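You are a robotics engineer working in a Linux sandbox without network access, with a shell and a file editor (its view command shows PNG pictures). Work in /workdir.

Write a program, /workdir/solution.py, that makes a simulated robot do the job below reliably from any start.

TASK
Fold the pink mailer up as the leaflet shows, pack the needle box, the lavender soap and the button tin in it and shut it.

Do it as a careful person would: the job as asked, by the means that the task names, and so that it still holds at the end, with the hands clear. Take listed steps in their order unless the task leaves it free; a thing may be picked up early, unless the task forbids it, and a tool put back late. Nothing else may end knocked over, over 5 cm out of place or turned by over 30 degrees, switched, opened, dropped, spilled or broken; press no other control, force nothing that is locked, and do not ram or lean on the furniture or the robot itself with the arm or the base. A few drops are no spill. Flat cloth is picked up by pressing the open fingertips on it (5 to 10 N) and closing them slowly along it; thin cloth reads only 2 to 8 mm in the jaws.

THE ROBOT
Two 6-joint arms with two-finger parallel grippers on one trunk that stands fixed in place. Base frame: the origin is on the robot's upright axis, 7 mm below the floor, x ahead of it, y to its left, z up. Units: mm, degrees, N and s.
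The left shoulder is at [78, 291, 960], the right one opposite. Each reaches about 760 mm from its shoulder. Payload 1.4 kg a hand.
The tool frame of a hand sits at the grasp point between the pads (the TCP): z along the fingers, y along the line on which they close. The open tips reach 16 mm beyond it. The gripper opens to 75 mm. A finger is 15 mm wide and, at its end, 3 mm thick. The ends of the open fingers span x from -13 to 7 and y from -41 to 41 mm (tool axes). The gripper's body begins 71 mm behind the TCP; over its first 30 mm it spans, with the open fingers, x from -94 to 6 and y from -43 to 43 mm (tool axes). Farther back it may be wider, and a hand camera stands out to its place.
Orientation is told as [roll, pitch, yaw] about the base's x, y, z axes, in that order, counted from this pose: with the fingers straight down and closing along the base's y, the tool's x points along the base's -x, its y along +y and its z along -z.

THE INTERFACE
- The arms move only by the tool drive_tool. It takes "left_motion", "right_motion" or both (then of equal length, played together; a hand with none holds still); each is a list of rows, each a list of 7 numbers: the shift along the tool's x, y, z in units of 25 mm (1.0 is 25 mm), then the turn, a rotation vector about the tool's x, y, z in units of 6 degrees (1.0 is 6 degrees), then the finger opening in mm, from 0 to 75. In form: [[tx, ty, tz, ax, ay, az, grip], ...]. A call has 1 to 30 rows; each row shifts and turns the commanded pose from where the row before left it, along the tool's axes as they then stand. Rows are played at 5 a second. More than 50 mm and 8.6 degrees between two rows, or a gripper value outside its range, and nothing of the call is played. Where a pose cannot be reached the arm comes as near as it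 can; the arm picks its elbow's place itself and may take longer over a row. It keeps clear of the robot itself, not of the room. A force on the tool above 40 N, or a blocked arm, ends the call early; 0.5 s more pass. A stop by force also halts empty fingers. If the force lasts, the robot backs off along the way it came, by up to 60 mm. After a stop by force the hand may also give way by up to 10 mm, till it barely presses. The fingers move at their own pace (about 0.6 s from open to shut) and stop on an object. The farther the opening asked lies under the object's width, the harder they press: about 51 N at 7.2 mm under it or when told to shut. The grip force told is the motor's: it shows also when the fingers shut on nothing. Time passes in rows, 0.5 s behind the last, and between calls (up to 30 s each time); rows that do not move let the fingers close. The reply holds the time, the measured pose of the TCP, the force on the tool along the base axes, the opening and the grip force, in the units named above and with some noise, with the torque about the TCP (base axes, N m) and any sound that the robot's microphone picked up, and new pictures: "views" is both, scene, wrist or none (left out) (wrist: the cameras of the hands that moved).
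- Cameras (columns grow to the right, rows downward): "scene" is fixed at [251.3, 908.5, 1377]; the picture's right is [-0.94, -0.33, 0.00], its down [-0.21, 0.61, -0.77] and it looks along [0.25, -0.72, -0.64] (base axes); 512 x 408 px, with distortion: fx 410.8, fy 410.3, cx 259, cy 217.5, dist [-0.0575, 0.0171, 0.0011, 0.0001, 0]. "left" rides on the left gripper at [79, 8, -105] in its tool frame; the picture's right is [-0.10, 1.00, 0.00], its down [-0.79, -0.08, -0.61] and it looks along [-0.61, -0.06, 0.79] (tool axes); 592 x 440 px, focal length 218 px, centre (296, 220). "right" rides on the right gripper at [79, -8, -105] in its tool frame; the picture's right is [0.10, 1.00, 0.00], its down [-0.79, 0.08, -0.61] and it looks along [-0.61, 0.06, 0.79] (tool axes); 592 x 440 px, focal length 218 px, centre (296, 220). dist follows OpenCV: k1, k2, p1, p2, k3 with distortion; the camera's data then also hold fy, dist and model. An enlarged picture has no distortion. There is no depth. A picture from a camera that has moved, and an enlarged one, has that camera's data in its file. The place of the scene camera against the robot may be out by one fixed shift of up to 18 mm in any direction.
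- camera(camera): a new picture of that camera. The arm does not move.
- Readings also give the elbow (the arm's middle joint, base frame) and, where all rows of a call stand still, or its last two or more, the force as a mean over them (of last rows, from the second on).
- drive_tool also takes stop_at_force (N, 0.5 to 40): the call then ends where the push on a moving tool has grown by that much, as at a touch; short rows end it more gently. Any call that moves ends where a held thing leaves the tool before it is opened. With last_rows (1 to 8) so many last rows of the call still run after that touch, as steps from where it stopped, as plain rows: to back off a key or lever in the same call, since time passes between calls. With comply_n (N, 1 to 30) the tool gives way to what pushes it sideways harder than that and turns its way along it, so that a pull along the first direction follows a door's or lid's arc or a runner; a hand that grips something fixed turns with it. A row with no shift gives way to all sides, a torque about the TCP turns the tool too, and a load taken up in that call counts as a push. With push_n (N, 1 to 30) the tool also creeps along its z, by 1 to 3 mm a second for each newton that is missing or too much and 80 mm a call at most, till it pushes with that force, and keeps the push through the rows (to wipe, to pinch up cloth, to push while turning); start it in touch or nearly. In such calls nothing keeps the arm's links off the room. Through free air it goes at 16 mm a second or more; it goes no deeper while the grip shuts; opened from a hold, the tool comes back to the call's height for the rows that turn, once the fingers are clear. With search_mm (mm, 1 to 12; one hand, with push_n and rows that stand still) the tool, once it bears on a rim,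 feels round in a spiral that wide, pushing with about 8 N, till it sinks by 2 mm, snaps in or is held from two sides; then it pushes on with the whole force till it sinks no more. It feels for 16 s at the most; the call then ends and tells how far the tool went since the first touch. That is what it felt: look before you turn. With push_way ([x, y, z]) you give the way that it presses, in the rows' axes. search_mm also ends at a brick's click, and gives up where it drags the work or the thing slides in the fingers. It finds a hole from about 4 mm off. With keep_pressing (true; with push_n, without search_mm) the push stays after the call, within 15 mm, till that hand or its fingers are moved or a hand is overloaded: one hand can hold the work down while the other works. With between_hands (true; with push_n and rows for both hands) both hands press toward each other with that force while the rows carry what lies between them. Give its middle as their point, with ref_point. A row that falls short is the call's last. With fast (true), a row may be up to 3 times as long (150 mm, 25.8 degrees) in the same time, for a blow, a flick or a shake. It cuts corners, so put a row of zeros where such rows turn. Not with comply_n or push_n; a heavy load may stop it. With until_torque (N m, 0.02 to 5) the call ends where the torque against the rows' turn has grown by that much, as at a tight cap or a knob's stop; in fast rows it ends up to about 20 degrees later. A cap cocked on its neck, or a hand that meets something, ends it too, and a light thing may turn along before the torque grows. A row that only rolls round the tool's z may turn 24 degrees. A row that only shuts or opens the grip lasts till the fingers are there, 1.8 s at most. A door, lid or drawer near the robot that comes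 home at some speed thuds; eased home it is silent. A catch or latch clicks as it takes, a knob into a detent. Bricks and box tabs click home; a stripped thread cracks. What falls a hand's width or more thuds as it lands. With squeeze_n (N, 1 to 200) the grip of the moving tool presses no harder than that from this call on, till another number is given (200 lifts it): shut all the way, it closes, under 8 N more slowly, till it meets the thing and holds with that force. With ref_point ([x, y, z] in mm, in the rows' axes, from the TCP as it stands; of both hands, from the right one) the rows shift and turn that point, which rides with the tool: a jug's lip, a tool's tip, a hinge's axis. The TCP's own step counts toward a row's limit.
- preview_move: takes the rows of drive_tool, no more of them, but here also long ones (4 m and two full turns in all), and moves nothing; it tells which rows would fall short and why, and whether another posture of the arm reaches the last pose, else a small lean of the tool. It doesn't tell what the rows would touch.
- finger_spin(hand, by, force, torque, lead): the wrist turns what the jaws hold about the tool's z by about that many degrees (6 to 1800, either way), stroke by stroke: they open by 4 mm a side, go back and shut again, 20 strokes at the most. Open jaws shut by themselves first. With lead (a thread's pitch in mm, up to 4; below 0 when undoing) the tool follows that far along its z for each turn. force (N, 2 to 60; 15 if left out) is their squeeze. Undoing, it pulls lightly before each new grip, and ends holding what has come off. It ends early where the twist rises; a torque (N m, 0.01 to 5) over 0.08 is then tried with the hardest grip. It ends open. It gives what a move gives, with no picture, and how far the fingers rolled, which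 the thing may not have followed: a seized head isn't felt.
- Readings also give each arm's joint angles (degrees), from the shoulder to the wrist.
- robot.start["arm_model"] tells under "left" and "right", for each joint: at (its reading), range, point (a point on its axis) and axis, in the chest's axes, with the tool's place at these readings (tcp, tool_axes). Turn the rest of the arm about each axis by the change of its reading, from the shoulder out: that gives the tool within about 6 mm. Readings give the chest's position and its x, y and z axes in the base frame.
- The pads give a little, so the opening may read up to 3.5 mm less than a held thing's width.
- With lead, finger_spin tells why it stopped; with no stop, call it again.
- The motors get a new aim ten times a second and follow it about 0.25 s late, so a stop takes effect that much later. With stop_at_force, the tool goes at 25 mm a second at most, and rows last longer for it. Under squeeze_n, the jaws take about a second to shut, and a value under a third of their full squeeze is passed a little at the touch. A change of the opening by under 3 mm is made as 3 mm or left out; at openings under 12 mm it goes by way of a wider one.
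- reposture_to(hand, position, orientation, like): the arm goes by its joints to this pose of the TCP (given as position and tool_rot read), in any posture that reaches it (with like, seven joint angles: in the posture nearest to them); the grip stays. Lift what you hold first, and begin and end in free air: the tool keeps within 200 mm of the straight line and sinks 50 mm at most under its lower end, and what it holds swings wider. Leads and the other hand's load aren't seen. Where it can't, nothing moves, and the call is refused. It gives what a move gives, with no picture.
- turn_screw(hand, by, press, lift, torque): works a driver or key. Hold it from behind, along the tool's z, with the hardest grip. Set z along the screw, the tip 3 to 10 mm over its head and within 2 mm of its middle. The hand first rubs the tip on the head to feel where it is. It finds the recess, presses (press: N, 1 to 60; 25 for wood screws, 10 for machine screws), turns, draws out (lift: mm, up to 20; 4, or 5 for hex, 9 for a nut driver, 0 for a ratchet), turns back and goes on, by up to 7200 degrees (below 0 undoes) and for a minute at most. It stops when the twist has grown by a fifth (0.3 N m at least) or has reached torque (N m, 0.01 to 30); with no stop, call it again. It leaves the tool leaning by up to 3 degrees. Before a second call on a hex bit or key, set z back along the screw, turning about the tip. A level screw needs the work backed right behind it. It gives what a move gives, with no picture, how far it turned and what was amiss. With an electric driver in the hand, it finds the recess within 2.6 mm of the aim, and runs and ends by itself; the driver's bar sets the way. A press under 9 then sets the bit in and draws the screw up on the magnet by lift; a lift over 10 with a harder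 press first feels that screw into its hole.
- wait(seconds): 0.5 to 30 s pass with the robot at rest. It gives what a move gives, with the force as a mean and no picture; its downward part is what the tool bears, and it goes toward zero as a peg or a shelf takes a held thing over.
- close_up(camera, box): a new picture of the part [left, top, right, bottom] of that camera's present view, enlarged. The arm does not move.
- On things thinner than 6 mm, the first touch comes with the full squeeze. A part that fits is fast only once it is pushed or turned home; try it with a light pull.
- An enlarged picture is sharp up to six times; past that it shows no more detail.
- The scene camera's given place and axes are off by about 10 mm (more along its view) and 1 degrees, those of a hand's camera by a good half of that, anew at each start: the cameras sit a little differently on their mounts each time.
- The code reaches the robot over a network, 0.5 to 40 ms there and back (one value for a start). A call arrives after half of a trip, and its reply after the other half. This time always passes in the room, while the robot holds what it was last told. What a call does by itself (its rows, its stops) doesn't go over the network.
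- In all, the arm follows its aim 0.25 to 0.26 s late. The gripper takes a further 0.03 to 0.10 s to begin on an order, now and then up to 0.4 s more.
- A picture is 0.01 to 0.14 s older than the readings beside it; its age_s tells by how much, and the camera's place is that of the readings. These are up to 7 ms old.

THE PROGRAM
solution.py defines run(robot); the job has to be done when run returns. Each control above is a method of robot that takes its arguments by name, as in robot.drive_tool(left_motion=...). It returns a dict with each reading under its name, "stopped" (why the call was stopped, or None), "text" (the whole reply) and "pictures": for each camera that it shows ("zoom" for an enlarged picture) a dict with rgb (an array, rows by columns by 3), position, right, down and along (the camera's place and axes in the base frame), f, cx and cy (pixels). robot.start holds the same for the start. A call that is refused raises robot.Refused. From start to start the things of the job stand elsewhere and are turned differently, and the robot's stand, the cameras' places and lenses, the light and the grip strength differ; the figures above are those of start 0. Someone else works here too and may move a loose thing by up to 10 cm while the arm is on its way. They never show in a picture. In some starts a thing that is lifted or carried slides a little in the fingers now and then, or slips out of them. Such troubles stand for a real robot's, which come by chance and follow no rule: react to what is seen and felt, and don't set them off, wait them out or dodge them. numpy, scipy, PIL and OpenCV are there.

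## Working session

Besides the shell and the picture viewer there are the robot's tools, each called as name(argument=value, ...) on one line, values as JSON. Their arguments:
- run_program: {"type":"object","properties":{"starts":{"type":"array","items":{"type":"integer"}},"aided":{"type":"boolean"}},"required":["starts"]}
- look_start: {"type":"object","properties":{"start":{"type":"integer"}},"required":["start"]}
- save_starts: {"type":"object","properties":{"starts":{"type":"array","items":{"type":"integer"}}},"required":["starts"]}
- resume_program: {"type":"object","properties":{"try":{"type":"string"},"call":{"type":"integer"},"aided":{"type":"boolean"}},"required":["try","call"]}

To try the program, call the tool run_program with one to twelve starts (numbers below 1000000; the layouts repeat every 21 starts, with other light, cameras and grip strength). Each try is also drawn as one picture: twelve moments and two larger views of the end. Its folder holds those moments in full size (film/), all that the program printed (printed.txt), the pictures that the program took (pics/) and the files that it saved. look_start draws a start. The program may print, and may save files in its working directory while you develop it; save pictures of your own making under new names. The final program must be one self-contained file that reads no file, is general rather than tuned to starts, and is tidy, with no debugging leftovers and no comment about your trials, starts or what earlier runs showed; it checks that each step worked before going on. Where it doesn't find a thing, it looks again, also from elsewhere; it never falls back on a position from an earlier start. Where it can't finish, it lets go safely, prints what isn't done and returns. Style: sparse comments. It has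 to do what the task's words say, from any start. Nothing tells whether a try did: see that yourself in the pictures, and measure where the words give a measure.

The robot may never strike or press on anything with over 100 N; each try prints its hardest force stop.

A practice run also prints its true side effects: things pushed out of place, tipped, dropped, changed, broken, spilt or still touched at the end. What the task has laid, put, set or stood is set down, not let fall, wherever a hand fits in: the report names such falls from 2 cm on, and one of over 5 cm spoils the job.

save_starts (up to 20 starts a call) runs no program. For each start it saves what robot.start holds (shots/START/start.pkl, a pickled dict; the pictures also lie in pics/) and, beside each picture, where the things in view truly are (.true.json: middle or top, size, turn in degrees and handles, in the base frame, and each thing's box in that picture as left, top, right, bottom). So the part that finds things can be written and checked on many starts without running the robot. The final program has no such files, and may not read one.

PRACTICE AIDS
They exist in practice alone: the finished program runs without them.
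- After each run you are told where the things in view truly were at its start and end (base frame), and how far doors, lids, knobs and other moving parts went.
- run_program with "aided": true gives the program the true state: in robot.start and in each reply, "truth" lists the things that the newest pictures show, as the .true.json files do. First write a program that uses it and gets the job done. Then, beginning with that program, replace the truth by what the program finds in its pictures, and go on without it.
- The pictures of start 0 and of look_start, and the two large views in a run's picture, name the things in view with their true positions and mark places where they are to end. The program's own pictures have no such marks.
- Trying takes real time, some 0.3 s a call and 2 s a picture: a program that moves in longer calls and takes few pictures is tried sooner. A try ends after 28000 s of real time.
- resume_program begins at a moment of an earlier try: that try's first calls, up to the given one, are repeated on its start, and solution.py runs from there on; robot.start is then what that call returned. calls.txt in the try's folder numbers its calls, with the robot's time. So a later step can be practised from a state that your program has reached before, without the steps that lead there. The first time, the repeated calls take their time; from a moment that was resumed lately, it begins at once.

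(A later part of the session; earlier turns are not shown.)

```bash
cd /workdir && awk '/>> raise_lid/{f=1} f' runs/139_start164/log.txt | head -34 | cut -c1-130; sed -n '/def fold_tuck/,/def to_do/p' src/70_job.py; sed -n '/^def wall_grips/,/^def watching/p' src/55_strokes.py; python3 exp/sv3.py 139_start164/758 139_start164/794
```

```text
>> raise_lid plan 30 left plan 10 left sunk1 == 758 lid=1
>> tuck_in plan 30 left sunk1 765 g1.00 l -5,38,212 e -5,0,1 F 6,5,3 w61.2 back=91 tuck=61
767 g1.00 l -2,27,186 e -2,4,-0 F -1,-0,3 w68.2 lid=6 tuck=82
769 g0.84 l -3,20,167 e -3,1,-1 F -6,-6,1 w71.2 lid=12 tuck=95
771 g0.78 l -3,17,151 e -3,-1,2 F 7,5,4 w71.4 lid=18 tuck=107
773 g0.88 l -3,9,137 e -3,1,3 F 7,3,4 w51.9 lid=21 tuck=120
775 g0.97 l -4,7,125 e -4,8,6 F 4,1,3 w51.1 lid=24 tuck=129 w-=85
777 g0.98 l -4,0,109 e -4,6,1 F 6,2,3 w49.6 [414, -2, 749] y-72 lid=37 tuck=134 w-=88
779 g0.82 l -4,-5,100 e -4,6,3 F 6,1,3 w49.8 lid=45
781 g0.72 l -4,-9,93 e -4,7,5 F 3,1,1 w50.2 lid=52
783 g0.61 l -3,-7,105 e -3,22,13 F -6,0,4 w69.2 lid=30 tuck=112
786 g1.00 l -2,-13,104 e -2,25,21 F -5,-2,9 w75.0 [411, -4, 749] y-72 tuck=104
788 g1.80 l -1,-11,94 e -1,29,23 F -2,1,13 w75.0 lid=33 tuck=111
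== 794 [403, 57, 749] y-9 lid=-5 tuck=61 w-=82 BOX[-33.   1.   9.]
>> tuck_in    best pose [365  65 -85] 29 9
   shift [335.  -7. -62.] 7 left
797 slid l 30,-104,38 e -4,2,-1 F 7,0,-2  [335, -38, 749] y-54 lid=-0 t-=87 SOAP[40.  8. 10.] TIN[15.  9. 27.]
== 804 
plan 32 left sunk-1 811 g1.00 l -1,43,209 e -1,2,1 F -8,0,-3 w64.0 tuck=64
813 g1.00 l -3,27,184 e -3,5,-3 F 4,1,2 w69.9 lid=7 tuck=86
815 g0.67 l -3,24,166 e -3,4,-2 F 6,0,2 w70.1 lid=10 tuck=102
817 g0.47 l -3,21,151 e -3,2,1 F -7,-1,-0 w70.1 lid=15 tuck=112
819 g0.48 l -3,11,137 e -3,3,3 F 5,-0,4 w51.3 lid=22 tuck=123
821 g0.54 l -4,10,123 e -4,11,3 F 1,1,4 w50.5 tuck=133 w-=84
823 g0.35 l -4,1,113 e -4,7,5 F -1,0,3 w49.8 lid=33 w-=88
825 g0.31 l -4,-5,105 e -4,6,7 F -8,1,2 w49.8 lid=42
827 g0.34 l -4,-8,96 e -4,7,8 F -6,3,3 w50.0 lid=50
829 g0.33 l -3,-7,109 e -3,22,16 F 6,0,5 w69.0 lid=31 tuck=111
TROUBLE the card does not go down
== 838 lid=9 tuck=78 w-=82
>> tuck_in plan 32 left sunk-0 844 g1.00 l -4,24,184 e -4,3,-1 F 7,1,3 w70.9 tuck=81
846 g1.00 l -4,24,184 e -4,3,-2 F 1,0,-0 w70.9 
848 g0.80 l -4,22,165 e -4,3,-3 F 7,-0,3 w70.9 lid=11 tuck=101
850 g0.58 l -5,20,149 e -5,2,-0 F -8,-0,-1 w70.9 lid=15 tuck=112
    def fold_tuck(self):
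        def recipe(mailer):
            shapes = [mailer.folded({'tuck': angle}) for angle in (*angles(mailer['tuck'], 115, 25), 115, 85)]
            return ([leading(shapes, ('tuck', (s * 64, 286), (s, 0.5)), ease=40) for s in (-1, 1)],
                    ridge_pins(mailer) + wall_grips(mailer, (-1, 1)))

        arm, path = self.prepare(recipe, vec(430, 40, -105))
        self.guide(arm, path[1:], squeeze_n=50)
        self.look({'tuck': 58})

    def start_wing(self, side):
        def recipe(mailer):
            shapes = [mailer.folded({wing: angle}) for angle in (*angles(mailer[wing], 98, 25), 98, 70)]
            return [leading(shapes, (wing, (side * 134, 197), (side, 0.4)), 36, steady=100, ease=45)], wall_grips(mailer, [-side])

        wing = 'wing', side
        arm, path = self.prepare(recipe, vec(420, 20 + side * 40, -89 - side * 17))
        self.guide(arm, path[1:], squeeze_n=30)
        self.look({wing: 50})

    def fold_wing(self, side):
        arm, path = self.prepare(lambda mailer: ([forking(mailer, side)], wall_grips(mailer, [-side])),
                                 vec(420, 20 + side * 40, -89 - side * 17))
        self.guide(arm, path[1:], squeeze_n=30)
        self.look({('wing', side): 91})

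    def raise_lid(self):
        def recipe(mailer):
            shapes = [mailer.folded({'lid': angle}) for angle in angles(mailer['lid'], 22, 14)]
            return [shoving(shapes, ('lid', (s * 87, 222), (s, 0)), 2.5, reach=34) for s in (-1, 1)], ridge_pins(mailer)

        self.arrange(lambda mailer: lid_tucking(mailer.folded({'lid': 6})), SQUARE, 40)
        self.shove(*self.prepare(recipe, SQUARE, 45), 2)
        self.look({'lid': 6})

    def tuck_in(self):
        arm, path = self.prepare(lid_tucking, SQUARE, HARD)
        self.guide(arm, path[1:-2], 13, squeeze_n=30)
        self.mailer = path[-3]['shape']
        self.let_go()
        self.guide(arm, path[-2:])
        self.rig.move(arm, dict(push=0 * Z, rows=3), dict(at=arm.aim[0] - 70 * arm.aim[1][:, 2]))
        self.look({'lid': 88, 'tuck': 92})
        if self.mailer['lid'] >= 72:
            self.press_lid()

    def press_lid(self):
        """Press the lid's front home, and feel how high it then lies against the lid's back."""
        def recipe(mailer):
            shapes = [mailer.folded({'lid': angle, 'tuck': 180 - angle}) for angle in angles(min(mailer['lid'], 85), 90)]
            front, back = poking(shapes, 'lid', (0, 220), 6), poking(shapes[-1:] * 2, 'lid', (0, 145), 6)
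            return [[dict(point, wish=upright, steady=900) for point in (*front, front[0], *back, back[0])]], ()

        arm, path = self.prepare(recipe, SQUARE)
        self.guide(arm, path[1:-5] + [dict(push=-min(11 + 4 * self.failures, 21) * Z, rows=8)])
        again = [dict(push=-4 * unit(arm.push), rows=4), dict(push=arm.push, rows=6)] * min(self.failures, 3)
        self.rig.move(arm, *again, dict(push=0 * Z, rows=3), dict(path[-6], rows=3))
        front = arm.tip[2]
        self.rig.move(arm, dict(push=0 * Z), *path[-5:-2], dict(path[-2], rows=3))
        felt = 90 - np.degrees((front - arm.tip[2]) / 75)
        print('felt', round(felt, 1), end=' ')  # DEBUG
        self.rig.move(arm, dict(push=0 * Z), path[-1])
        self.look({'lid': felt, 'tuck': 180 - felt})
        if self.mailer['lid'] > 81:
            self.mailer['lid'], self.shut = felt, felt >= 87

    def to_do(self):
def wall_grips(shape, sides, force=18):
    """Holds that take a finished side by its ridge and press it down."""
    edges = [(('outer', s), (s * 152, v, 3.4), (s, 0)) for v in (0, -12, -24) for s in sides]
    return [dict(leading([shape], edge, ease=40)[1], at=rim(shape, edge)[0], first=rim(shape, edge)[0], grip=30,
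                 push=-force * Z, touch=side_panels(edge[0][1]))
            for edge in edges]


def on_edge(shape, side):
    """The wish for fingers that lie across a side's ridge with one of their edges."""
    def wish(tools):
        lean = np.degrees(np.arctan2(tools[..., 2] @ shape.way(-side, 0), -tools[..., 2, 2]))
        askew = beyond(abs(tools[..., 1] @ shape.way(1, 0)), 0.35, 0.1)
        return ((lean - np.where(tools[..., 2, 0] > 0, 38, 70)) / 7) ** 2 + edgewise(tools) + askew

    return wish


def on_flat(shape, side):
    """The wish for fingers that lie there with their flat: a wing glides past them, but pressed hard they stick."""
    way = shape.way(-side * sin(50), 0.15, -cos(50))
    return lambda tools: (angle_to(tools[..., 2], way) / 8) ** 2 + (tools[..., 2, 0] / 0.25) ** 2


def ridge_pins(shape, sides=(-1, 1), force=22, manner=on_edge):
    """Holds that lay the shut fingers on a finished side from outside."""
    return [dict(at=shape.at(s * 92, -22, HEIGHT + 2), push=-force * Z, shape=shape, wish=manner(shape, s), play=shape.way(s, 0),
                 touch=[*side_panels(s), ('wing', s)]) for s in sides]
```

View /workdir/v/a.png

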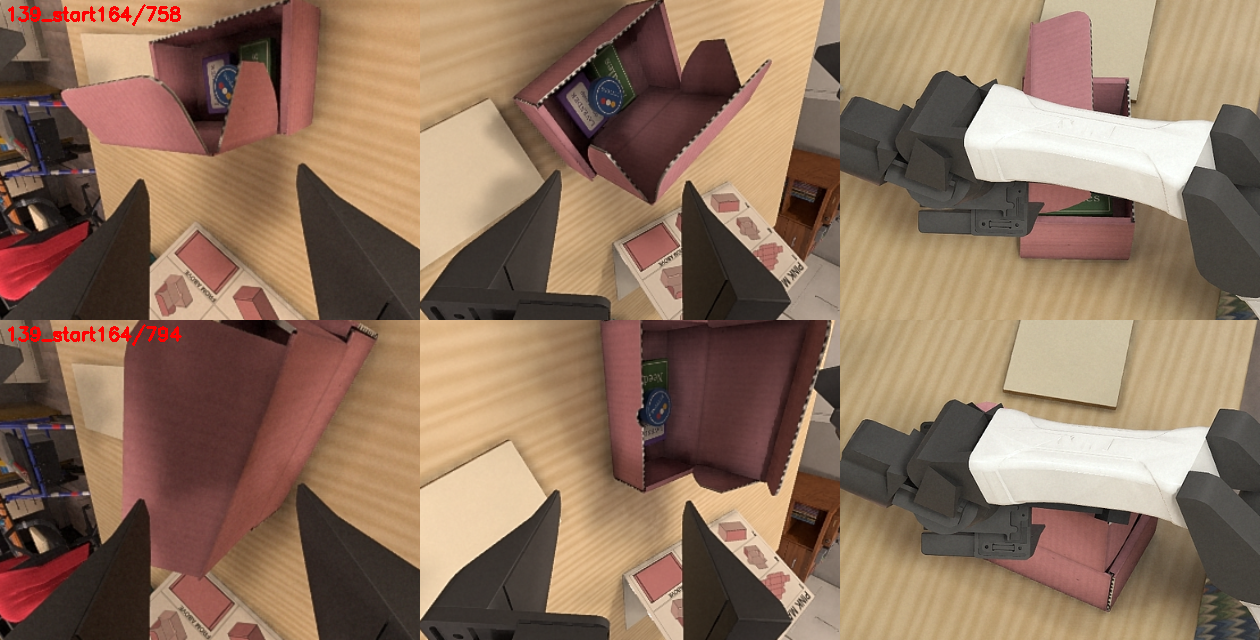

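```bash
cd /workdir && sed -n '/^def tucking/,/^def upright/p' src/55_strokes.py | head -50; cat > exp/tuckstat.py <<'EOF'
import re,glob,sys
for f in sorted(sum([glob.glob(f'/workdir/runs/{r}_*/log.txt') for r in sys.argv[1:]],[])):
    s=open(f).read()
    for part in s.split('>> ')[1:]:
        if not part.startswith('tuck_in'): continue
        L=re.findall(r'\d+ g(\S+) (\w) (\S+) e (\S+) F (\S+) (.*)',part);st={};out=[]
        for i,(g,a,p,e,F,rest) in enumerate(L[:11]):
            st.update(re.findall(r'(lid|tuck)=(-?\d+)',rest));w=re.search(r'w(\d+)',rest)
            if i in(4,8,9,10): out.append(f"g{g[:3]} e{e:9} w{w[1] if w else 0} {st.get('lid')}/{st.get('tuck')}")
        if L: print(f[14:-8].replace('_start','/'),L[0][1],' | '.join(out))
EOF
python3 exp/tuckstat.py 125 137 139
```

```text
def tucking(shape, lid, tuck, gap=0, force=0):
    """A stroke's point with one fingertip on the tuck flap and, once that is bent right in, the other on the lid."""
    shape, tilt = shape.folded({'lid': lid, 'tuck': tuck}), max(lid - 28, 0)
    near, (hinge, axes) = shape.on('tuck', 0, 291, -CARD / 2 - gap)[0], shape.on('lid', 0, 129.8, -CARD / 2)
    across = shape.way(0, cos(tilt), sin(tilt))
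    grip = min((hinge - near) @ axes[:, 2] / (across @ axes[:, 2]) + 18 * (tuck < 120), 75)
    return dict(at=near + across * grip / 2, grip=grip, options=pinching(across), shape=shape, step=8, steady=6, rows=3,
                evenly=True, touch=['lid', 'tuck'], push=force * shape.way(0, sin(18 + lid / 2), -cos(18 + lid / 2)),
                wish=lambda tools: (tools[..., 2] @ shape.way(1, 0) / 0.4) ** 2)


def lowering(shape, lid, tilt, grip):
    """A stroke's point with the rear fingertip on the lid and the other one out in front of the mailer."""
    shape, across = shape.folded({'lid': lid, 'tuck': 180 - lid}), shape.way(0, cos(tilt), sin(tilt))
    return dict(tucking(shape, lid, 180 - lid), at=shape.on('lid', 0, 190, -CARD / 2)[0] - across * grip / 2, grip=grip,
                options=pinching(across), push=-4.5 * shape.way(0, cos(lid), sin(lid)), touch=['lid', 'tuck', 'front'])


def watching(shape, arm, target, slant):
    """A stroke's point from which a hand's camera looks down on a target, at some slant from that hand's side."""
    way = unit(slant * vec(0.55, -0.8 * np.sign(SHOULDER[arm.side][1]), 0) - Z)
    gaze = unit(GAZE + 0.12 * slant * X)
    return dict(at=lambda tools: target - tools @ (EYE + (290 + 70 * slant) * gaze), shape=shape, options=ATTITUDES, grip=38,
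                room=30, wish=lambda tools: (angle_to(tools @ gaze, way) / 9) ** 2 + 2 * (1 + tools[..., 0, 0]))


def edgewise(tools):
    return (tools[..., 2, 1] / 0.3) ** 2 + beyond(abs(tools[..., 2, 1]), 0.45, 0.03)


def upright(tools):
125/100 l g0.7 e-0,-1,0   w52 24/118 | g0.9 e0,1,-0    w50 62/123 | g1.0 e1,5,1     w66 57/108 | g0.9 e0,5,-3    w75 76/101
125/102 l g0.6 e-2,-4,-2  w50 27/120 | g0.9 e-2,-1,-2  w50 66/123 | g0.9 e-0,1,-3   w68 64/107 | g0.8 e-1,1,-5   w72 80/98
125/104 l g0.6 e-3,-2,2   w49 24/118 | g0.8 e-5,-1,-2  w52 65/120 | g0.9 e-2,3,1    w68 58/107 | g0.8 e-3,2,-6   w75 79/99
125/84 l g1.0 e-1,-8,-0  w50 33/117 | g1.2 e1,-1,-3   w51 70/124 | g1.0 e2,-3,-8   w68 73/104 | g0.8 e-2,-5,-4  w75 83/96
125/86 r g0.3 e2,-6,-3   w51 29/114 | g1.0 e2,-9,-7   w53 73/106 | g0.9 e-2,-2,-5  w68 67/105 | g0.8 e-2,-4,-4  w74 78/99
125/87 l g0.9 e-4,-0,2   w51 22/119 | g1.2 e-4,0,1    w51 60/125 | g1.1 e-3,-1,-4  w68 64/106 | g0.9 e-5,-4,-2  w75 76/101
125/90 l g0.6 e-2,-6,-3  w51 33/119 | g0.7 e-1,2,0    w50 66/125 | g0.7 e0,2,-2    w69 66/106 | g0.8 e-0,4,-5   w75 83/96
125/91 l g0.7 e-1,-2,0   w51 24/121 | g1.0 e-2,2,0    w52 60/126 | g1.0 e-0,2,-2   w68 60/108 | g0.8 e-3,-1,-4  w75 78/100
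125/93 l g0.8 e-1,-6,-1  w52 30/115 | g1.0 e-1,0,-0   w50 62/124 | g0.9 e1,-1,-2   w68 64/106 | g0.8 e-1,-1,-4  w75 80/99
125/94 l g0.8 e-1,-6,-1  w50 31/119 | g0.8 e1,1,-1    w50 66/124 | g0.9 e1,4,2     w69 59/108 | g0.8 e1,4,-5    w73 83/96
125/98 l g0.9 e-5,-6,-0  w51 30/116 | g1.3 e-5,-1,-2  w50 66/124 | g1.1 e-3,-7,-6  w68 71/104 | g0.8 e-5,-7,-4  w75 82/97
125/99 l g0.9 e-2,-5,-0  w48 31/118 | g1.0 e-2,1,-0   w50 64/126 | g1.0 e1,0,-3    w67 66/106 | g0.9 e-1,-0,-3  w74 80/99
137/126 l g0.7 e-3,-3,3   w50 25/118 | g1.3 e-3,-0,-1  w49 66/122 | g1.3 e-2,-5,-9  w67 74/102 | g1.0 e-4,-3,-6  w74 83/96
137/128 l g0.6 e-2,-7,-1  w51 31/117 | g1.1 e-2,-1,-3  w51 66/125 | g1.0 e-0,2,-1   w67 60/107 | g1.0 e-2,1,-4   w75 79/99
137/129 l g0.6 e-0,1,3    w49 22/121 | g1.1 e-1,2,3    w50 59/124 | g1.1 e3,3,0     w68 59/124 | g1.0 e1,-0,-3   w73 78/100
137/131 l g0.9 e-1,-7,0   w51 27/117 | g1.3 e-1,-1,-2  w50 66/127 | g1.3 e-0,-5,-8  w68 70/104 | g1.0 e-5,-9,-6  w75 83/96
137/132 l g0.9 e-1,-6,1   w51 33/114 | g1.4 e-0,-1,-5  w49 77/114 | g1.3 e-1,-3,-9  w68 77/100 | g1.0 e-3,-1,-6  w74 86/93
137/133 l g0.6 e-1,-2,1   w50 27/118 | g1.0 e-1,-0,-2  w50 66/123 | g0.9 e1,0,-3    w68 64/106 | g1.0 e-2,-1,-4  w75 80/98
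137/135 l g0.7 e0,-0,3    w49 24/117 | g1.1 e-0,0,-1   w51 63/121 | g1.1 e0,-3,-5   w68 67/106 | g1.0 e-1,-1,-5  w75 78/100
137/136 l g0.7 e0,-7,-0   w50 34/111 | g1.3 e1,0,-5    w51 70/120 | g1.1 e-0,-2,-7  w68 70/104 | g1.0 e-2,0,-5   w75 80/98
137/141 l g0.6 e1,-7,0    w49 34/114 | g1.8 e1,-3,-3   w51 75/111 | g1.8 e-4,-18,-22 w68 90/90 | g1.0 e-8,-17,-12 w74 92/88
137/144 l g0.7 e-1,1,4    w50 21/119 | g1.0 e-1,4,3    w51 56/129 | g0.9 e0,16,11   w69 38/114 | g1.0 e-0,24,20  w75 38/107
137/144 l g0.5 e-1,1,2    w51 24/117 | g0.8 e-1,5,6    w51 54/127 | g0.9 e1,8,4     w68 54/127 | g1.0 e-1,1,-2   w75 76/101
137/146 l g1.0 e-1,-3,-0  w48 26/120 | g1.1 e-3,-1,1   w51 62/123 | g1.1 e-2,-5,-8  w69 69/105 | g1.0 e-4,-3,-5  w73 79/99
139/140 l g0.5 e-1,-1,0   w50 28/120 | g0.6 e2,16,13   w51 36/133 | g0.4 e6,31,14   w66 21/94
139/140 l g0.4 e2,1,1     w51 23/123 | g0.5 e2,5,0     w49 58/132 | g0.4 e5,20,9    w66 36/119 | g1.0 e5,26,17   w74 36/110
139/140 l g0.6 e2,2,-1    w50 27/124 | g0.3 e2,5,0     w49 61/130 | g0.3 e4,20,9    w66 39/119 | g1.0 e5,26,15   w75 39/111
139/140 l g0.3 e1,3,0     w52 32/123 | g0.3 e2,3,-2    w50 66/126 | g0.3 e2,12,3    w67 55/110 | g1.0 e2,7,-3    w75 78/100
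139/148 l g0.7 e1,-5,-1   w50 29/119 | g1.2 e1,-0,-3   w50 67/124 | g1.2 e1,-5,-10  w68 73/103 | g1.0 e-2,-3,-6  w75 82/97
139/151 l g0.8 e-0,-3,-1  w51 30/120 | g0.9 e2,3,0     w50 63/128 | g0.8 e3,4,3     w69 58/108 | g1.0 e2,5,-2    w74 79/99
139/152 l g0.6 e-2,-4,1   w50 23/119 | g0.8 e-3,3,-1   w50 63/129 | g0.7 e1,16,8    w68 39/117 | g1.0 e-1,22,17  w74 39/110
139/152 l g0.4 e-0,-2,-1  w53 27/120 | g0.6 e-1,0,-1   w50 65/126 | g0.6 e2,4,1     w69 56/108 | g1.0 e0,4,-0    w72 74/102
139/155 l g0.5 e-2,-5,-1  w51 31/114 | g0.9 e-5,-2,-5  w50 70/122 | g0.8 e-1,1,-1   w69 58/107 | g1.0 e-2,2,-4   w73 77/100
139/158 l g0.6 e0,-2,-1   w51 27/119 | g0.4 e-0,2,0    w51 61/125 | g0.3 e2,9,5     w68 53/107 | g1.0 e1,4,-5    w74 80/72
139/158 r g0.6 e-1,-2,-3  w50 43/120 | g0.6 e-2,-2,-4  w50 66/120 | g0.5 e-0,4,-1   w68 60/107 | g1.0 e0,-2,-7   w74 80/98
139/159 l g1.0 e-2,-2,-0  w50 26/126 | g1.0 e-3,3,2    w51 56/132 | g1.0 e-1,18,12  w66 30/114 | g1.0 e-1,21,20  w74 30/105
139/159 l g0.6 e1,0,2     w52 27/122 | g0.9 e-1,3,0    w49 63/128 | g0.8 e0,3,1     w69 59/108 | g1.0 e-0,4,-2   w73 78/100
139/160 l g0.8 e1,-3,-0   w50 26/119 | g1.1 e1,-1,-1   w49 66/122 | g1.1 e1,-3,-6   w68 68/105 | g1.0 e0,-0,-6   w72 82/97
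139/163 l g0.8 e-3,-1,-1  w50 25/122 | g0.9 e-2,1,-0   w49 62/126 | g0.8 e-1,4,2    w67 57/108 | g1.0 e-2,4,-2   w72 77/100
139/164 l g0.8 e-3,1,3    w51 21/120 | g0.7 e-4,7,5    w50 52/134 | g0.6 e-3,22,13  w69 30/112 | g1.0 e-2,25,21  w75 30/104
139/164 l g0.4 e-3,3,3    w51 22/123 | g0.3 e-4,7,8    w50 50/133 | g0.3 e-3,22,16  w69 31/111
139/164 l g0.5 e-4,2,4    w51 20/121 | g0.4 e-5,6,6    w50 53/132 | g0.3 e-3,20,14  w69 34/113
```

```bash
cd /workdir
cat > exp/snaps.py <<'EOF'
import pickle,sys,numpy as np,cv2
ims=[]
for a in sys.argv[2:]:
    n,*k=a.split(':');V=pickle.load(open(f'/workdir/runs/{sys.argv[1]}/{n}.views','rb'))
    for i in map(int,k[0] if k else '0'):
        v=V[i];im=cv2.resize(v['rgb'] if i==2 else v['rgb'][20:320,100:500],(400,300))[...,::-1].copy();cv2.putText(im,n,(5,20),0,.6,(0,0,255),2);ims.append(im)
while len(ims)%3: ims.append(ims[0]*0)
cv2.imwrite('/workdir/v/a.png',np.vstack([np.hstack(ims[i:i+3]) for i in range(0,len(ims),3)]))
EOF
ls runs/139_start154/{over,held}*.views | head -3; python3 exp/snaps.py 139_start154 $(cd runs/139_start154; ls over*.views | head -1 | cut -d. -f1) $(cd runs/139_start154; ls held*.views | head -1| cut -d. -f1) $(cd runs/139_start154; ls over*.views | sed -n 2p | cut -d. -f1); cp v/a.png v/b.png; python3 exp/snaps.py 139_start166 look0563:012; python3 -c "
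import cv2,numpy as np;cv2.imwrite('v/a.png',np.vstack([cv2.imread('v/b.png'),cv2.imread('v/a.png')]))"; OMP_NUM_THREADS=1 python3 exp/replay.py 139_start154/564 | head -5 | cut -c1-200; grep -ho "plan [0-9]* [lr][a-z]* *off.*held \[[^]]*\]" runs/13[79]_*/log.txt | tr -d '.' | sed 's/plan //; s/ight//; s/eft//; s/  */ /g; s/\[ /[/g' | paste - - - | head -30
```

```text
runs/139_start154/held0575.views
runs/139_start154/over0568.views
runs/139_start154/over0594.views
565 l 11; 566 r 30; plan 6 left l [366.  55.  64.] z [ 0.5  0.2 -0.8] x [-0.8 -0.3 -0.6] [-36.  69.  40.  37.  -6.   9.]
l [366.  55.  10.] z [ 0.5  0.2 -0.8] x [-0.8 -0.3 -0.6] [-36.  73.  44.  28.  -6.   9.]
l [-31.   5. 106.] z [ 0.   0.6 -0.8] x [-0.  -0.8 -0.6] [-12.  -2. 141.  10.  18. -27.]
l [-31.   5.   6.] z [ 0.   0.6 -0.8] x [-0.  -0.8 -0.6] [-12.  21. 149. -21.  18. -27.]
567 r 18; 568 l 27;   off [0. 0. 0.] 0 569 l 5; 570 l 12; 571 l 30; 572 l 4; slip [0. 0. 0.] drift [0. 0. 0.] 573 l 6; 574 l 11; 575 l 8; 576 r 21; 577 l 21; 
2 r off [-7 6 -2] 1 held [2 5 -7]	2 r off [-8 8 -3] -2 held [6 4 -9]	1 l off [2 -6 8] 30 held [2 -12 3]
6 l off [4 0 4] -180 held [9 4 -2]	4 l off [6 -8 1] 0 held [20 1 -9]	9 r off [1 8 -1] 60 held [3 1 -6]
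3 r off [5 -1 -1] -2 held [-0 10 2]	6 r off [4 -1 -1] -4 held [5 14 -4]	1 r off [0 3 -0] 0 held [7 6 -6]
4 r off [1 4 -2] -2 held [-3 -1 -0]	4 r off [5 7 -3] 1 held [-3 1 -0]	1 r off [1 1 3] -15 held [-1 2 -3]
15 l off [13 -4 2] 2 held [17 3 -7]	2 r off [7 -1 -2] 0 held [10 4 -10]	3 l off [-2 -6 5] -165 held [3 -9 2]
6 r off [4 -9 -2] -1 held [5 4 -6]	25 l off [13 -2 5] 1 held [20 -13 -9]	6 l off [17 1 3] -150 held [21 -17 -9]
2 r off [-7 -6 -2] 0 held [3 2 -7]	2 r off [-15 -2 -1] 1 held [5 3 -5]	1 r off [2 -1 1] 0 held [3 4 -4]
2 r off [-3 8 -4] 0 held [0 7 -5]	2 r off [-0 9 -4] 1 held [2 7 -7]	1 r off [4 3 2] -120 held [4 8 -7]
4 r off [-5 8 -0] 0 held [-1 2 -4]	2 r off [6 -0 -3] 1 held [7 0 -10]	2 r off [-4 5 -1] 0 held [5 2 -10]
1 r off [2 4 2] 105 held [4 4 -6]	2 r off [-7 8 -4] -3 held [5 0 -7]	4 r off [5 6 -4] -1 held [2 3 -4]
1 r off [-3 2 1] 45 held [1 5 -4]	2 r off [3 3 1] -1 held [-4 -0 -0]	3 r off [5 8 -3] 3 held [3 0 -6]
2 r off [6 4 1] 15 held [5 5 -2]	5 l off [3 -9 7] 3 held [9 -7 2]	10 r off [3 11 -4] 1 held [1 4 -5]
1 l off [0 -10 4] 0 held [10 -5 1]	2 r off [5 2 -3] 0 held [3 5 -7]	10 l off [-6 -1 -1] 1 held [3 -2 -0]
16 r off [5 4 1] 0 held [3 6 -4]	2 r off [5 6 -2] 1 held [1 4 -4]	22 r off [6 5 -6] 4 held [6 4 -9]
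1 r off [6 -2 -1] 0 held [5 1 -6]	2 r off [3 10 -4] -1 held [2 5 -6]	3 r off [0 3 1] 0 held [-2 4 -4]
1 r off [36 -30 5] 0 held [1 2 -3]	6 l off [14 1 6] -1 held [6 -10 -17]	2 r off [2 -2 -3] -1 held [6 3 -6]
2 r off [5 -3 -4] 0 held [8 4 -8]	1 r off [-1 1 3] 0 held [-4 4 -0]	6 l off [-2 -9 6] -2 held [17 -3 -2]
2 l off [-1 -9 5] 0 held [10 -6 -2]	5 r off [2 -3 -0] 0 held [5 5 -5]	2 r off [2 2 -4] 0 held [6 5 -9]
2 r off [4 1 -5] 1 held [10 3 -11]	1 r off [11 68 -2] 0 held [2 6 -6]	2 r off [-6 -5 -2] 1 held [2 4 -6]
4 r off [-4 9 -5] 6 held [5 -5 -8]	1 r off [-1 4 -1] 0 held [-1 5 -3]	2 r off [1 3 -4] 0 held [-0 6 -9]
2 r off [5 1 -7] -1 held [8 5 -12]	1 r off [2 5 -4] 0 held [1 7 -8]	1 r off [1 4 -4] 0 held [1 7 -8]
2 r off [7 2 -3] 1 held [7 3 -9]	2 r off [10 2 -5] 2 held [8 4 -11]	1 r off [4 3 1] 0 held [3 3 -5]
```

View /workdir/v/a.png

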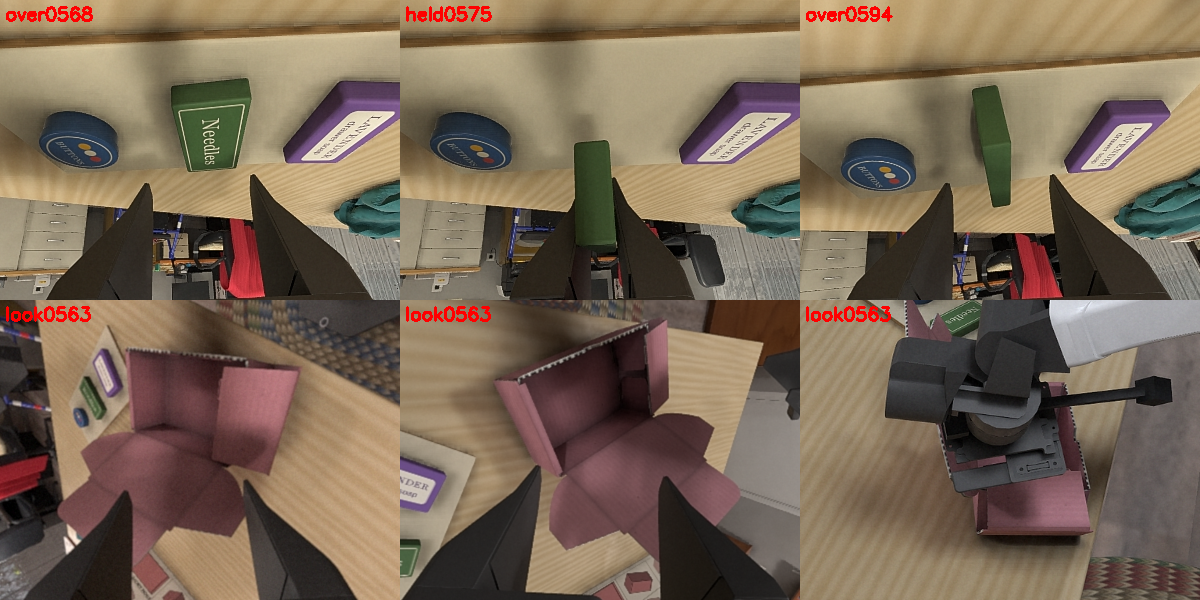

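```bash
cd /workdir
cat > /tmp/q.py <<'EOF'
exec(open('/workdir/exp/sim.py').read())
for n in 536,563,572:
    d=pickle.load(open(f'/workdir/runs/139_start166/look{n:04d}.pkl','rb'));print(n,fmt(Mailer(d['est'])),round(d['q'],2))
EOF
OMP_NUM_THREADS=1 python3 /tmp/q.py; sed -n '/^def swung/,/^def table_grid/p;/^def follow/,$p' src/40_vision.py | head -75; sed -n '/def roll_side/,/def ease/p' src/70_job.py;  grep -A4 '>> roll_side -1' runs/139_start166/log.txt | cut -c1-140; sed -n 537,551p runs/139_start166/calls.txt | tr '\n' ';'
```

```text
536 [395.5  20.6 747.9] y-83.7 front=89 back=89 lid=-30 tuck=8 fe-=78 be-=78 w-=-1 o-=40 t-=4 i-=48 fe+=90 be+=90 w+=1 o+=90 t+=90 i+=90 0.66
563 [396.9  13.7 747.9] y-84.1 front=89 back=89 lid=-30 tuck=8 fe-=53 be-=78 w-=-1 o-=48 t-=36 i-=81 fe+=90 be+=90 o+=90 t+=90 i+=90 0.64
572 [395.7  14.3 747.9] y-84.1 front=89 back=89 lid=-30 tuck=7 fe-=53 be-=93 w-=-1 o-=49 t-=36 i-=81 fe+=90 be+=90 o+=90 t+=90 i+=90 0.68
def swung(views, mailer, crease, doubt):
    """The mailer with one crease at the angle that agrees best with some pictures."""
    most = 93 if crease == 'lid' else 135
    changes = [change for change in range(-180, 181, 5) if -60 < mailer[crease] + change < most or not change]
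    shapes = [mailer.folded({crease: mailer[crease] + change}) for change in changes]
    return shapes[np.argmax([agreement(views, shape) - doubt * abs(change) ** 0.5 for shape, change in zip(shapes, changes)])]


def fitted(views, mailer, spread):
    """The mailer fitted to the rims in some pictures, given how far each crease may be off."""
    size, slips = len(mailer.state), np.ones((len(views), 6))

    def errors(values):
        for i, slip in enumerate(values[size:].reshape(-1, 6)):
            if (slip != slips[i]).any():
                slips[i] = slip
                views[i].place(slip)
        return np.concatenate([[], *[edge_errors(view, placements(*values[:size]), match)
                                     for view, match in zip(views, matches)]])

    values = prior = np.r_[mailer.state, np.zeros(slips.size)]
    spread, matches = np.r_[10, 10, 0, 5, 4 * bool(mailer.roll), spread, ([1.3] * 3 + [0.3] * 3) * len(views)], []
    errors(values)
    for reach in 14, 9, 6, 4, 3:
        matches = [match_edges(view, Mailer(values[:size]), reach) for view in views]
        values = improve(errors, values, prior, spread, max(reach / 5, 0.8))[0]
    return Mailer(values[:size])


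def follow(views, shapes, worked):
def follow(views, shapes, worked):
    """Fit some likely states of the mailer to pictures, taken after work on some creases.
    """Fit some likely states of the mailer to pictures, taken after work on some creases.


    Returns the best fit and the share of its rims that is found.
    Returns the best fit and the share of its rims that is found.
    """
    """
    fits = []
    fits = []
    for shape in shapes:
    for shape in shapes:
        spread = {crease: 7 if crease in worked else 3 if abs(shape[crease]) > 4 else 0.7 for crease in CREASES}
        spread = {crease: 7 if crease in worked else 3 if abs(shape[crease]) > 4 else 0.7 for crease in CREASES}
        spread.update({('top', side): 1 for side in (-1, 1)} | dict.fromkeys(shape.latched(), 0))
        spread.update({('top', side): 1 for side in (-1, 1)} | dict.fromkeys(shape.latched(), 0))
        shape = slid(views, shape)
        shape = slid(views, shape)
        for doubted in [], worked, CREASES:
        for doubted in [], worked, CREASES:
            found, missed = rims(views, shape)
            found, missed = rims(views, shape)
            for crease in (crease for crease in doubted if spread[crease] and 'top' not in crease):
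            for crease in (crease for crease in doubted if spread[crease] and 'top' not in crease):
                if doubted is worked or missed[NAMES.index(crease)] > 2 + found[NAMES.index(crease)] / 2:
                if doubted is worked or missed[NAMES.index(crease)] > 2 + found[NAMES.index(crease)] / 2:
                    shape = swung(views, shape, crease, 30 if crease in worked else 80)
                    shape = swung(views, shape, crease, 30 if crease in worked else 80)
            shape = fitted(views, shape, list(spread.values()))
            shape = fitted(views, shape, list(spread.values()))
        shape = shape.folded(shape.latched())
        shape = shape.folded(shape.latched())
        fits.append((agreement(views, shape) - 200 * bool(fits), shape, *map(sum, rims(views, shape))))
        fits.append((agreement(views, shape) - 200 * bool(fits), shape, *map(sum, rims(views, shape))))
    _, shape, found, missed = max(fits, key=lambda fit: fit[0])
    _, shape, found, missed = max(fits, key=lambda fit: fit[0])
    return shape, found / (found + missed + 10)
    return shape, found / (found + missed + 10)




    def roll_side(self, side):
        def recipe(mailer):
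            points = [straddling(mailer.folded(side_folds(side, values)), side, *more) for values, *more in (
                ((62, 10, 66), 18, 12, 43, 28, 1), ((76, 10, 72), 21, 2, 44, 32, 2), ((88, 10, 80), 21, 0, 45, 36, 3),
                ((89, 12, 96), 21, 0, 45, 38, 1), ((90, 12, 116), 24, 0, 46, 38, 4), ((90, 13, 121), 36, 0, 56, 38, 4),
                ((90, 15, 123), 50, 0, 68, 38, 3))]
            first = dict(points[0], at=points[0]['at'] + mailer.way(75 * side, 0, -8), shape=mailer, push=0 * Z, touch=[])
            holds = far_pins(mailer, side) if second else [dict(clasp(mailer, 'front', -side), then=clasp(mailer, 'back', -side))]
            return [[first, *points, palming(mailer.folded(side_folds(side, (90, 60, 120))), side, 26)]], holds

        second = self.mailer.rolled(-side)
        arm, path = self.prepare(recipe, vec(410, 40, -88), 26)
        sprung, self.mailer = self.mailer.folded(side_folds(side, (52, 36, 74))), path[4]['shape']
        try:
            self.go_down(arm, *path[1:5])
            if not second:
                self.ease('front')
                self.change_clasp('back', -side)
            for point in path[5:-1]:
                self.go_down(arm, point)
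            self.press_home(arm, path[-1], None if second else -side)
        finally:
            self.mailer = sprung
            self.rig.move(arm, dict(push=arm.push / 2, rows=2), dict(grip=min(arm.width + 16, 75), rows=4),
                          dict(push=0 * Z, rows=3), dict(at=vec(*arm.aim[0][:2], self.table.height + 100), spot=0 * Z, step=15))
        self.look(path[-1]['shape'].latched())

    def go_down(self, arm, *path, squeeze=7):
        self.rig.move(arm, *path, squeeze_n=squeeze)
        self.note(arm, '.down')  # DEBUG
        aside, _, above = (arm.tip - arm.aim[0]) @ self.mailer.axes
        if abs(aside) > 22 or above > 16:
            raise Trouble('an inner wall does not go down')

    def change_clasp(self, wall, side):
        self.mailer = self.mailer.folded({'front': 87, 'back': 83 if wall == 'front' else self.mailer['back']})
        self.change_hold(clasp(self.mailer, wall, side))

    def ease(self, wall):
>> roll_side -1 plan 17 left sunk-1 543 .down l -81,21,56 e -3,-4,-4 F -4,-4,4 w47.1 [391, 28, 748] y-83 fe-=90 be-=90 o-=90 t-=11 i-=106
545 .down l -81,22,48 e -1,-3,-2 F -7,-3,3 w38.0 i-=124
547 .down l -80,22,37 e -3,-3,-3 F -1,-1,5 w42.4 i-=130
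549 .down l -79,23,23 e -4,-2,-3 F 0,-0,4 w50.0 o-=89 t-=10 i-=132
   ## STOP 550 stopped in row 10 (right hand): the force on the tool passed its limit at 40 N (the readings are from after the stop); the co
537 1394.0 s drive_tool;538 1395.1 s drive_tool;539 1400.8 s drive_tool;540 1401.5 s drive_tool;541 1402.4 s drive_tool;542 1407.1 s drive_tool;543 1407.2 s camera;544 1408.1 s drive_tool;545 1408.1 s camera;546 1409.1 s drive_tool;547 1409.1 s camera;548 1410.1 s drive_tool;549 1410.1 s camera;550 1413.8 s drive_tool;551 1417.5 s drive_tool;
```

```bash
cd /workdir && sed -n '/^def leading/,/^def carrying/p' src/55_strokes.py | head -32; cat > /tmp/e4.py <<'EOF'
exec(open('/workdir/exp/ed.py').read())
p='/workdir/src/70_job.py'
sub(p,'''        self.guide(arm, path[1:-2], 13, squeeze_n=30)
''','''        self.guide(arm, path[1:-3], 13, squeeze_n=30)
        self.rig.move(arm, dict(push=arm.push + 0.45 * path[-3]['push'], rows=4))
        self.note(arm, 'g1.00')  # DEBUG
        self.rig.move(arm, path[-3])
        self.note(arm, 'g1.00')  # DEBUG
        if (arm.aim[0] - arm.tip) @ unit(arm.push) > 13:
            raise Trouble('the lid has sprung back')
''')
sub(p,"lowering(mailer, *values) for values in ((65, 14, 68), (78, 8, 75), (90, 8, 75))]","lowering(mailer, *values) for values in ((65, 14, 68, (3.2, 4.2)), (78, 8, 75, (1.4, 4.6)), (90, 8, 75, (0, 4.5)))]")
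sub(p,"if mailer[wall + ' ear', side] < 60:","if mailer[wall + ' ear', side] < 60 and mailer['outer', side] < 25:")
sub(p,'''        self.rig.move(arm, dict(grip=0, rows=7), dict(over, grip=0), squeeze_n=20)
''','''        self.snap(arm, 'grasp', thing)  # DEBUG
        self.rig.move(arm, dict(grip=0, rows=7), squeeze_n=20)
        if abs(arm.width + 1.5 - thing.size[2]) < 5:
            self.lay_flat(arm)
            raise Trouble(f'the {thing.name} has rolled onto its edge')
        self.rig.move(arm, dict(over, grip=0))
''')
sub(p,'''    def carry(self, arm, thing, point):''','''    def lay_flat(self, arm):
        """Tip over what stands on its edge between the fingers."""
        top, axes = arm.aim[0] + 28 * Z, arm.aim[1]
        aside = max(top + 48 * axes[:, 1], top - 48 * axes[:, 1], key=lambda place: arm.slack(place, axes))
        self.rig.move(arm, dict(grip=75, rows=5), dict(at=top, step=10), dict(at=aside, step=5), dict(at=aside + 20 * Z))

    def carry(self, arm, thing, point):''')
p='/workdir/src/55_strokes.py'
sub(p,"def lowering(shape, lid, tilt, grip):","def lowering(shape, lid, tilt, grip, forces):")
sub(p,"push=-4.5 * shape.way(0, cos(lid), sin(lid)),","push=-shape.way(0, *forces),")
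p='/workdir/src/60_work.py'
sub(p,'''by its front wall, or else slides it."""''','''by its front wall or a finished side, or else slides it."""''')
sub(p,'''            if plan.cost < 45:
                return plan
''','''            if plan.cost >= 45 and mailer.walled:
                plan = self.plan([leading(shapes, ridge(s, v), 30, touch=side_panels(s)) for s in (-1, 1) for v in (-12, -32)])
            if plan.cost < 45:
                return plan
''')
p='/workdir/src/55_strokes.py'
sub(p,'''def wall_grips(shape, sides, force=18):''','''def ridge(side, v):
    return ('outer', side), (side * 152, v, 3.4), (side, 0)


def wall_grips(shape, sides, force=18):''')
sub(p,"edges = [(('outer', s), (s * 152, v, 3.4), (s, 0)) for v","edges = [ridge(s, v) for v")
EOF
python3 /tmp/e4.py && ./build.sh exp/full.py && cat > exp/next.py <<'EOF'
exec(open('/workdir/exp/feas.py').read())
H=fake_job(sys.argv[1])
for _ in range(int(sys.argv[2])):
    t=next(H.to_do(),None)
    if not t: break
    print('>>',t[0].__name__,end=' ')
    try: t[0](*t[1:])
    except Trouble as e: print('TROUBLE',e)
print()
EOF
export OMP_NUM_THREADS=1; python3 exp/next.py 139_start164/794 1 & python3 exp/next.py 139_start164/1011 1; wait; python3 exp/next.py 139_start166/563 3
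```

```text
def leading(shapes, edge, opening=40, away=45, steady=900, ease=25, first=None, touch=()):
    """A stroke that pinches a panel some way inside its edge and leads it through some shapes.

    If the mailer has another shape at first, the closing fingers take the panel from there.
    """
    def point(shape, back=0, actual=None, **more):
        _, outward, normal = rim(shape, edge)
        place, _, across = rim(actual or shape, edge)
        return dict(at=lambda tools: place - back * np.cross(across, np.cross(tools[..., 2], across)),
                    shape=actual or shape, options=pinching(normal),
                    wish=lambda tools: (angle_to(tools[..., 2], -outward) / ease) ** 2,
                    steady=steady, touch=[edge[0], *touch], step=15, **more)

    frames = [shape.on(edge[0], 0, 0)[1] for shape in shapes]
    led = [point(shape, turned=frame @ last.T) for shape, frame, last in zip(shapes[1:], frames[1:], frames)]
    return [point(shapes[0], away, first, grip=opening), point(shapes[0], 0, first), point(shapes[0], grip=0, rows=7),
            *led, point(shapes[-1], grip=opening, rows=4), point(shapes[-1], away)]


def carrying(shape, thing, yaw, last_yaw):
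>> tuck_in    best pose [365  65 -85] 29 9
   shift [335.  -7. -62.] 7 left
plan 29 left sunk0 plan 1 left felt 89.0 
>> tuck_in    best pose [365  65 -85] 27 7
   shift [300.  35. -84.] 0 right
plan 60 None TROUBLE the hands do not reach

>> open_side plan 13 left sunk-0 >> roll_side plan 17 left sunk0 >> pack plan 2 right   off [0. 0. 0.] 0 slip [0. 0. 0.] drift [0. 0. 0.] 
```

```bash
cd /workdir && cat > /tmp/q.py <<'EOF'
exec(open('/workdir/exp/feas.py').read())
for n in 1011,794,872:
    H=fake_job(f'139_start164/{n}');m=H.mailer;print(fmt(m));goal=vec(365,65,-85)
    shapes=[m.moved(*m.pose+p*(goal-m.pose)) for p in np.linspace(0,.6,3)]
    why(H,[leading(shapes, ridge(s, v), 30, 35,ease=45, touch=side_panels(s)) for s in (-1, 1) for v in (0,-32)])
EOF
OMP_NUM_THREADS=1 python3 /tmp/q.py | grep -v "\[99, 99, 99, 99, 99, 99, 99\]$"
```

```text
[300.8  27.9 748. ] y-84.5 front=89 back=89 lid=10 tuck=78 fe-=90 be-=90 w-=80 o-=90 t-=90 i-=90 fe+=90 be+=90 w+=88 o+=90 t+=90 i+=90
   0 left [99, 99, 99, 99, 99, 99, 99] [99, 99, 99, 99, 99, 85, 99]
   2 left [99, 99, 99, 99, 99, 99, 99] [99, 99, 99, 99, 46, 35, 47]
   2 right [99, 99, 99, 99, 99, 99, 99] [99, 99, 99, 99, 99, 66, 99]
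   3 left [99, 99, 99, 99, 99, 99, 99] [99, 99, 99, 99, 99, 99, 8]
   holds left []
   holds right []
[404.6  67.8 748. ] y-8.3 front=89 back=89 lid=-5 tuck=62 fe-=90 be-=90 w-=83 o-=90 t-=90 i-=90 fe+=90 be+=90 w+=89 o+=90 t+=90 i+=90
   0 left [8, 99, 99, 99, 99, 99, 99] [8, 99, 99, 99, 39, 39, 51]
   0 right [2, 3, 17, 99, 99, 99, 99] [2, 14, 14, 99, 99, 99, 99]
   1 left [23, 43, 64, 99, 99, 99, 99] [23, 21, 21, 99, 99, 99, 44]
   1 right [1, 31, 60, 99, 99, 99, 99] [1, 29, 29, 99, 99, 99, 99]
   2 left [28, 99, 99, 99, 99, 99, 99] [28, 99, 99, 99, 99, 99, 8]
   2 right [99, 99, 99, 99, 99, 99, 99] [99, 99, 99, 99, 76, 66, 57]
   3 left [44, 99, 99, 99, 99, 99, 99] [44, 99, 99, 99, 99, 58, 1]
   3 right [99, 99, 99, 99, 99, 99, 99] [99, 99, 99, 99, 71, 60, 51]
   holds left []
   holds right []
[338.5 -29.9 748. ] y-52.7 front=89 back=89 lid=13 tuck=76 fe-=90 be-=90 w-=83 o-=90 t-=90 i-=90 fe+=90 be+=90 w+=88 o+=90 t+=90 i+=90
   0 left [46, 99, 99, 99, 99, 99, 99] [46, 99, 99, 99, 99, 99, 99]
   2 left [99, 99, 99, 99, 99, 99, 99] [99, 99, 99, 83, 83, 54, 1]
   2 right [3, 52, 99, 99, 99, 99, 99] [3, 99, 99, 99, 99, 54, 15]
   3 left [99, 99, 99, 99, 99, 99, 99] [99, 99, 99, 21, 21, 21, 0]
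   3 right [3, 42, 81, 99, 99, 99, 99] [3, 39, 39, 38, 52, 52, 99]
   holds left []
   holds right []
```

```bash
cd /workdir && cp bak/139/src/60_work.py src/60_work.py && python3 - <<'EOF'
exec(open('/workdir/exp/ed.py').read())
p='/workdir/src/55_strokes.py'
sub(p,'''def ridge(side, v):
    return ('outer', side), (side * 152, v, 3.4), (side, 0)


''','')
sub(p,"edges = [ridge(s, v) for v","edges = [(('outer', s), (s * 152, v, 3.4), (s, 0)) for v")
EOF
./build.sh exp/full.py; sed -n '/^def prodding/,/^def /p;/^def poking/,/^def /p;/^def upright/,/^def /p' src/55_strokes.py | grep -v '^$'; cat > /tmp/q.py <<'EOF'
exec(open('/workdir/exp/feas.py').read())
H=fake_job(f'139_start164/1011');m=H.mailer;print(H.table.offset,H.table.inward)
for u in -90,-72,0,72,90:
  for v in 96,120:
    pts=prodding([m,m.moved(*m.pose+15*X)],('front',(u,-v)))
    for arm in H.rig.arms:
        free=[{k:x for k,x in p.items() if k not in('wish','options')} for p in pts];c,path=H.planner.stroke(arm,free)
        print(u,v,arm.side[0],[round(min(H.planner.stroke(arm,[p])[0],99)) for p in pts],round(min(c,99)),path and (path[1]['axes'][:,2]@m.axes,path[1]['q'].round()))
EOF
OMP_NUM_THREADS=1 python3 /tmp/q.py | sed 's/array//g'
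```

```text
def poking(shapes, panel, spot, force):
    """A stroke that pushes a panel on through some shapes with the very fingertips."""
    def point(shape, gap, push):
        place, axes = shape.on(panel, *spot)
        way = axes[:, 2] * np.sign(force)
        return dict(at=lambda tools: place - way * (thickness(tools, way) + CARD / 2 + gap), shape=shape,
                    push=push * way, step=10)
    return [point(shapes[0], 14, 0)] + [point(shape, 1, abs(force) * min(i, 1)) for i, shape in enumerate(shapes)]
def prodding(shapes, place):
def prodding(shapes, place):
    """A stroke that pushes the finished tray through some poses by a spot on a wall."""
    return [dict(point, steady=10) for point in poking(shapes, *place, 1) + poking(shapes[-1:], *place, 1)[::-1]]
def beside(shape, edge, out, up=-CARD / 2, **more):
def upright(tools):
    return (angle_to(tools[..., 2], -Z) / 22) ** 2 + edgewise(tools)
def pins(shape, spots, force=14, **more):
236.0 [1.  0.1 0. ]
-90 96 l [5, 7, 0, 0, 0] 28 (([ 0.6, -0.5, -0.6]), ([-11.,  36., 133.,  31., -46., -53.]))
-90 96 r [83, 99, 29, 64, 61] 99 None
-90 120 l [0, 1, 0, 0, 0] 9 (([ 0.6, -0.5, -0.6]), ([-10.,  30., 135.,  37., -46., -66.]))
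-90 120 r [99, 75, 2, 30, 23] 99 None
-72 96 l [55, 62, 61, 62, 38] 99 None
-72 96 r [99, 99, 58, 68, 47] 99 None
-72 120 l [25, 26, 17, 21, 11] 99 None
-72 120 r [99, 99, 10, 23, 55] 99 None
0 96 l [99, 99, 41, 85, 99] 99 None
0 96 r [99, 99, 35, 58, 79] 99 None
0 120 l [99, 99, 21, 70, 58] 99 None
0 120 r [73, 81, 18, 18, 14] 99 None
72 96 l [56, 65, 56, 56, 18] 99 None
72 96 r [28, 42, 19, 36, 0] 99 None
72 120 l [99, 76, 0, 18, 5] 99 None
72 120 r [0, 5, 0, 3, 0] 34 (([-0.9,  0. , -0.3]), ([ 24.,  21., 156., -38.,  63., -16.]))
90 96 l [31, 78, 29, 29, 8] 99 None
90 96 r [0, 0, 0, 0, 0] 1 (([-0.7, -0.2, -0.6]), ([ 18.,  35., 135.,  17.,  50.,  70.]))
90 120 l [69, 24, 0, 1, 8] 99 None
90 120 r [0, 0, 0, 0, 0] 1 (([-0.5, -0.2, -0.9]), ([ 27.,  20., 131.,  30.,  30.,  67.]))
```

```bash
cd /workdir && python3 - <<'EOF'
exec(open('/workdir/exp/ed.py').read())
p='/workdir/src/60_work.py'
sub(p,'''    for side, share in itertools.product((-1, 1), np.linspace(-1, 1, 7)):
        for wall, spot in (('outer', side), (side * 138, 40 * share)), ('back' if side > 0 else 'front', (72 * share, side * 96)):
''','''    for share in np.linspace(-1, 1, 7):
        sides = [(('outer', s), (s * 138, 40 * share)) for s in (-1, 1)]
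        for wall, spot in *sides, ('back', (72 * share, 96)), ('front', (92 * share, -96 - 18 * abs(share))):
''')
EOF
./build.sh exp/full.py; export OMP_NUM_THREADS=1; python3 exp/next.py 139_start164/872 1 > /tmp/a.txt & python3 exp/next.py 139_start164/1011 1; wait; cat /tmp/a.txt
```

```text
>> tuck_in    best pose [365  65 -85] 27 7
   shift [323.  31. -99.] 3 left
plan 29 right sunk-0 plan 1 left felt 89.0 
>> tuck_in plan 32 left sunk0 plan 1 right felt 89.0 
```

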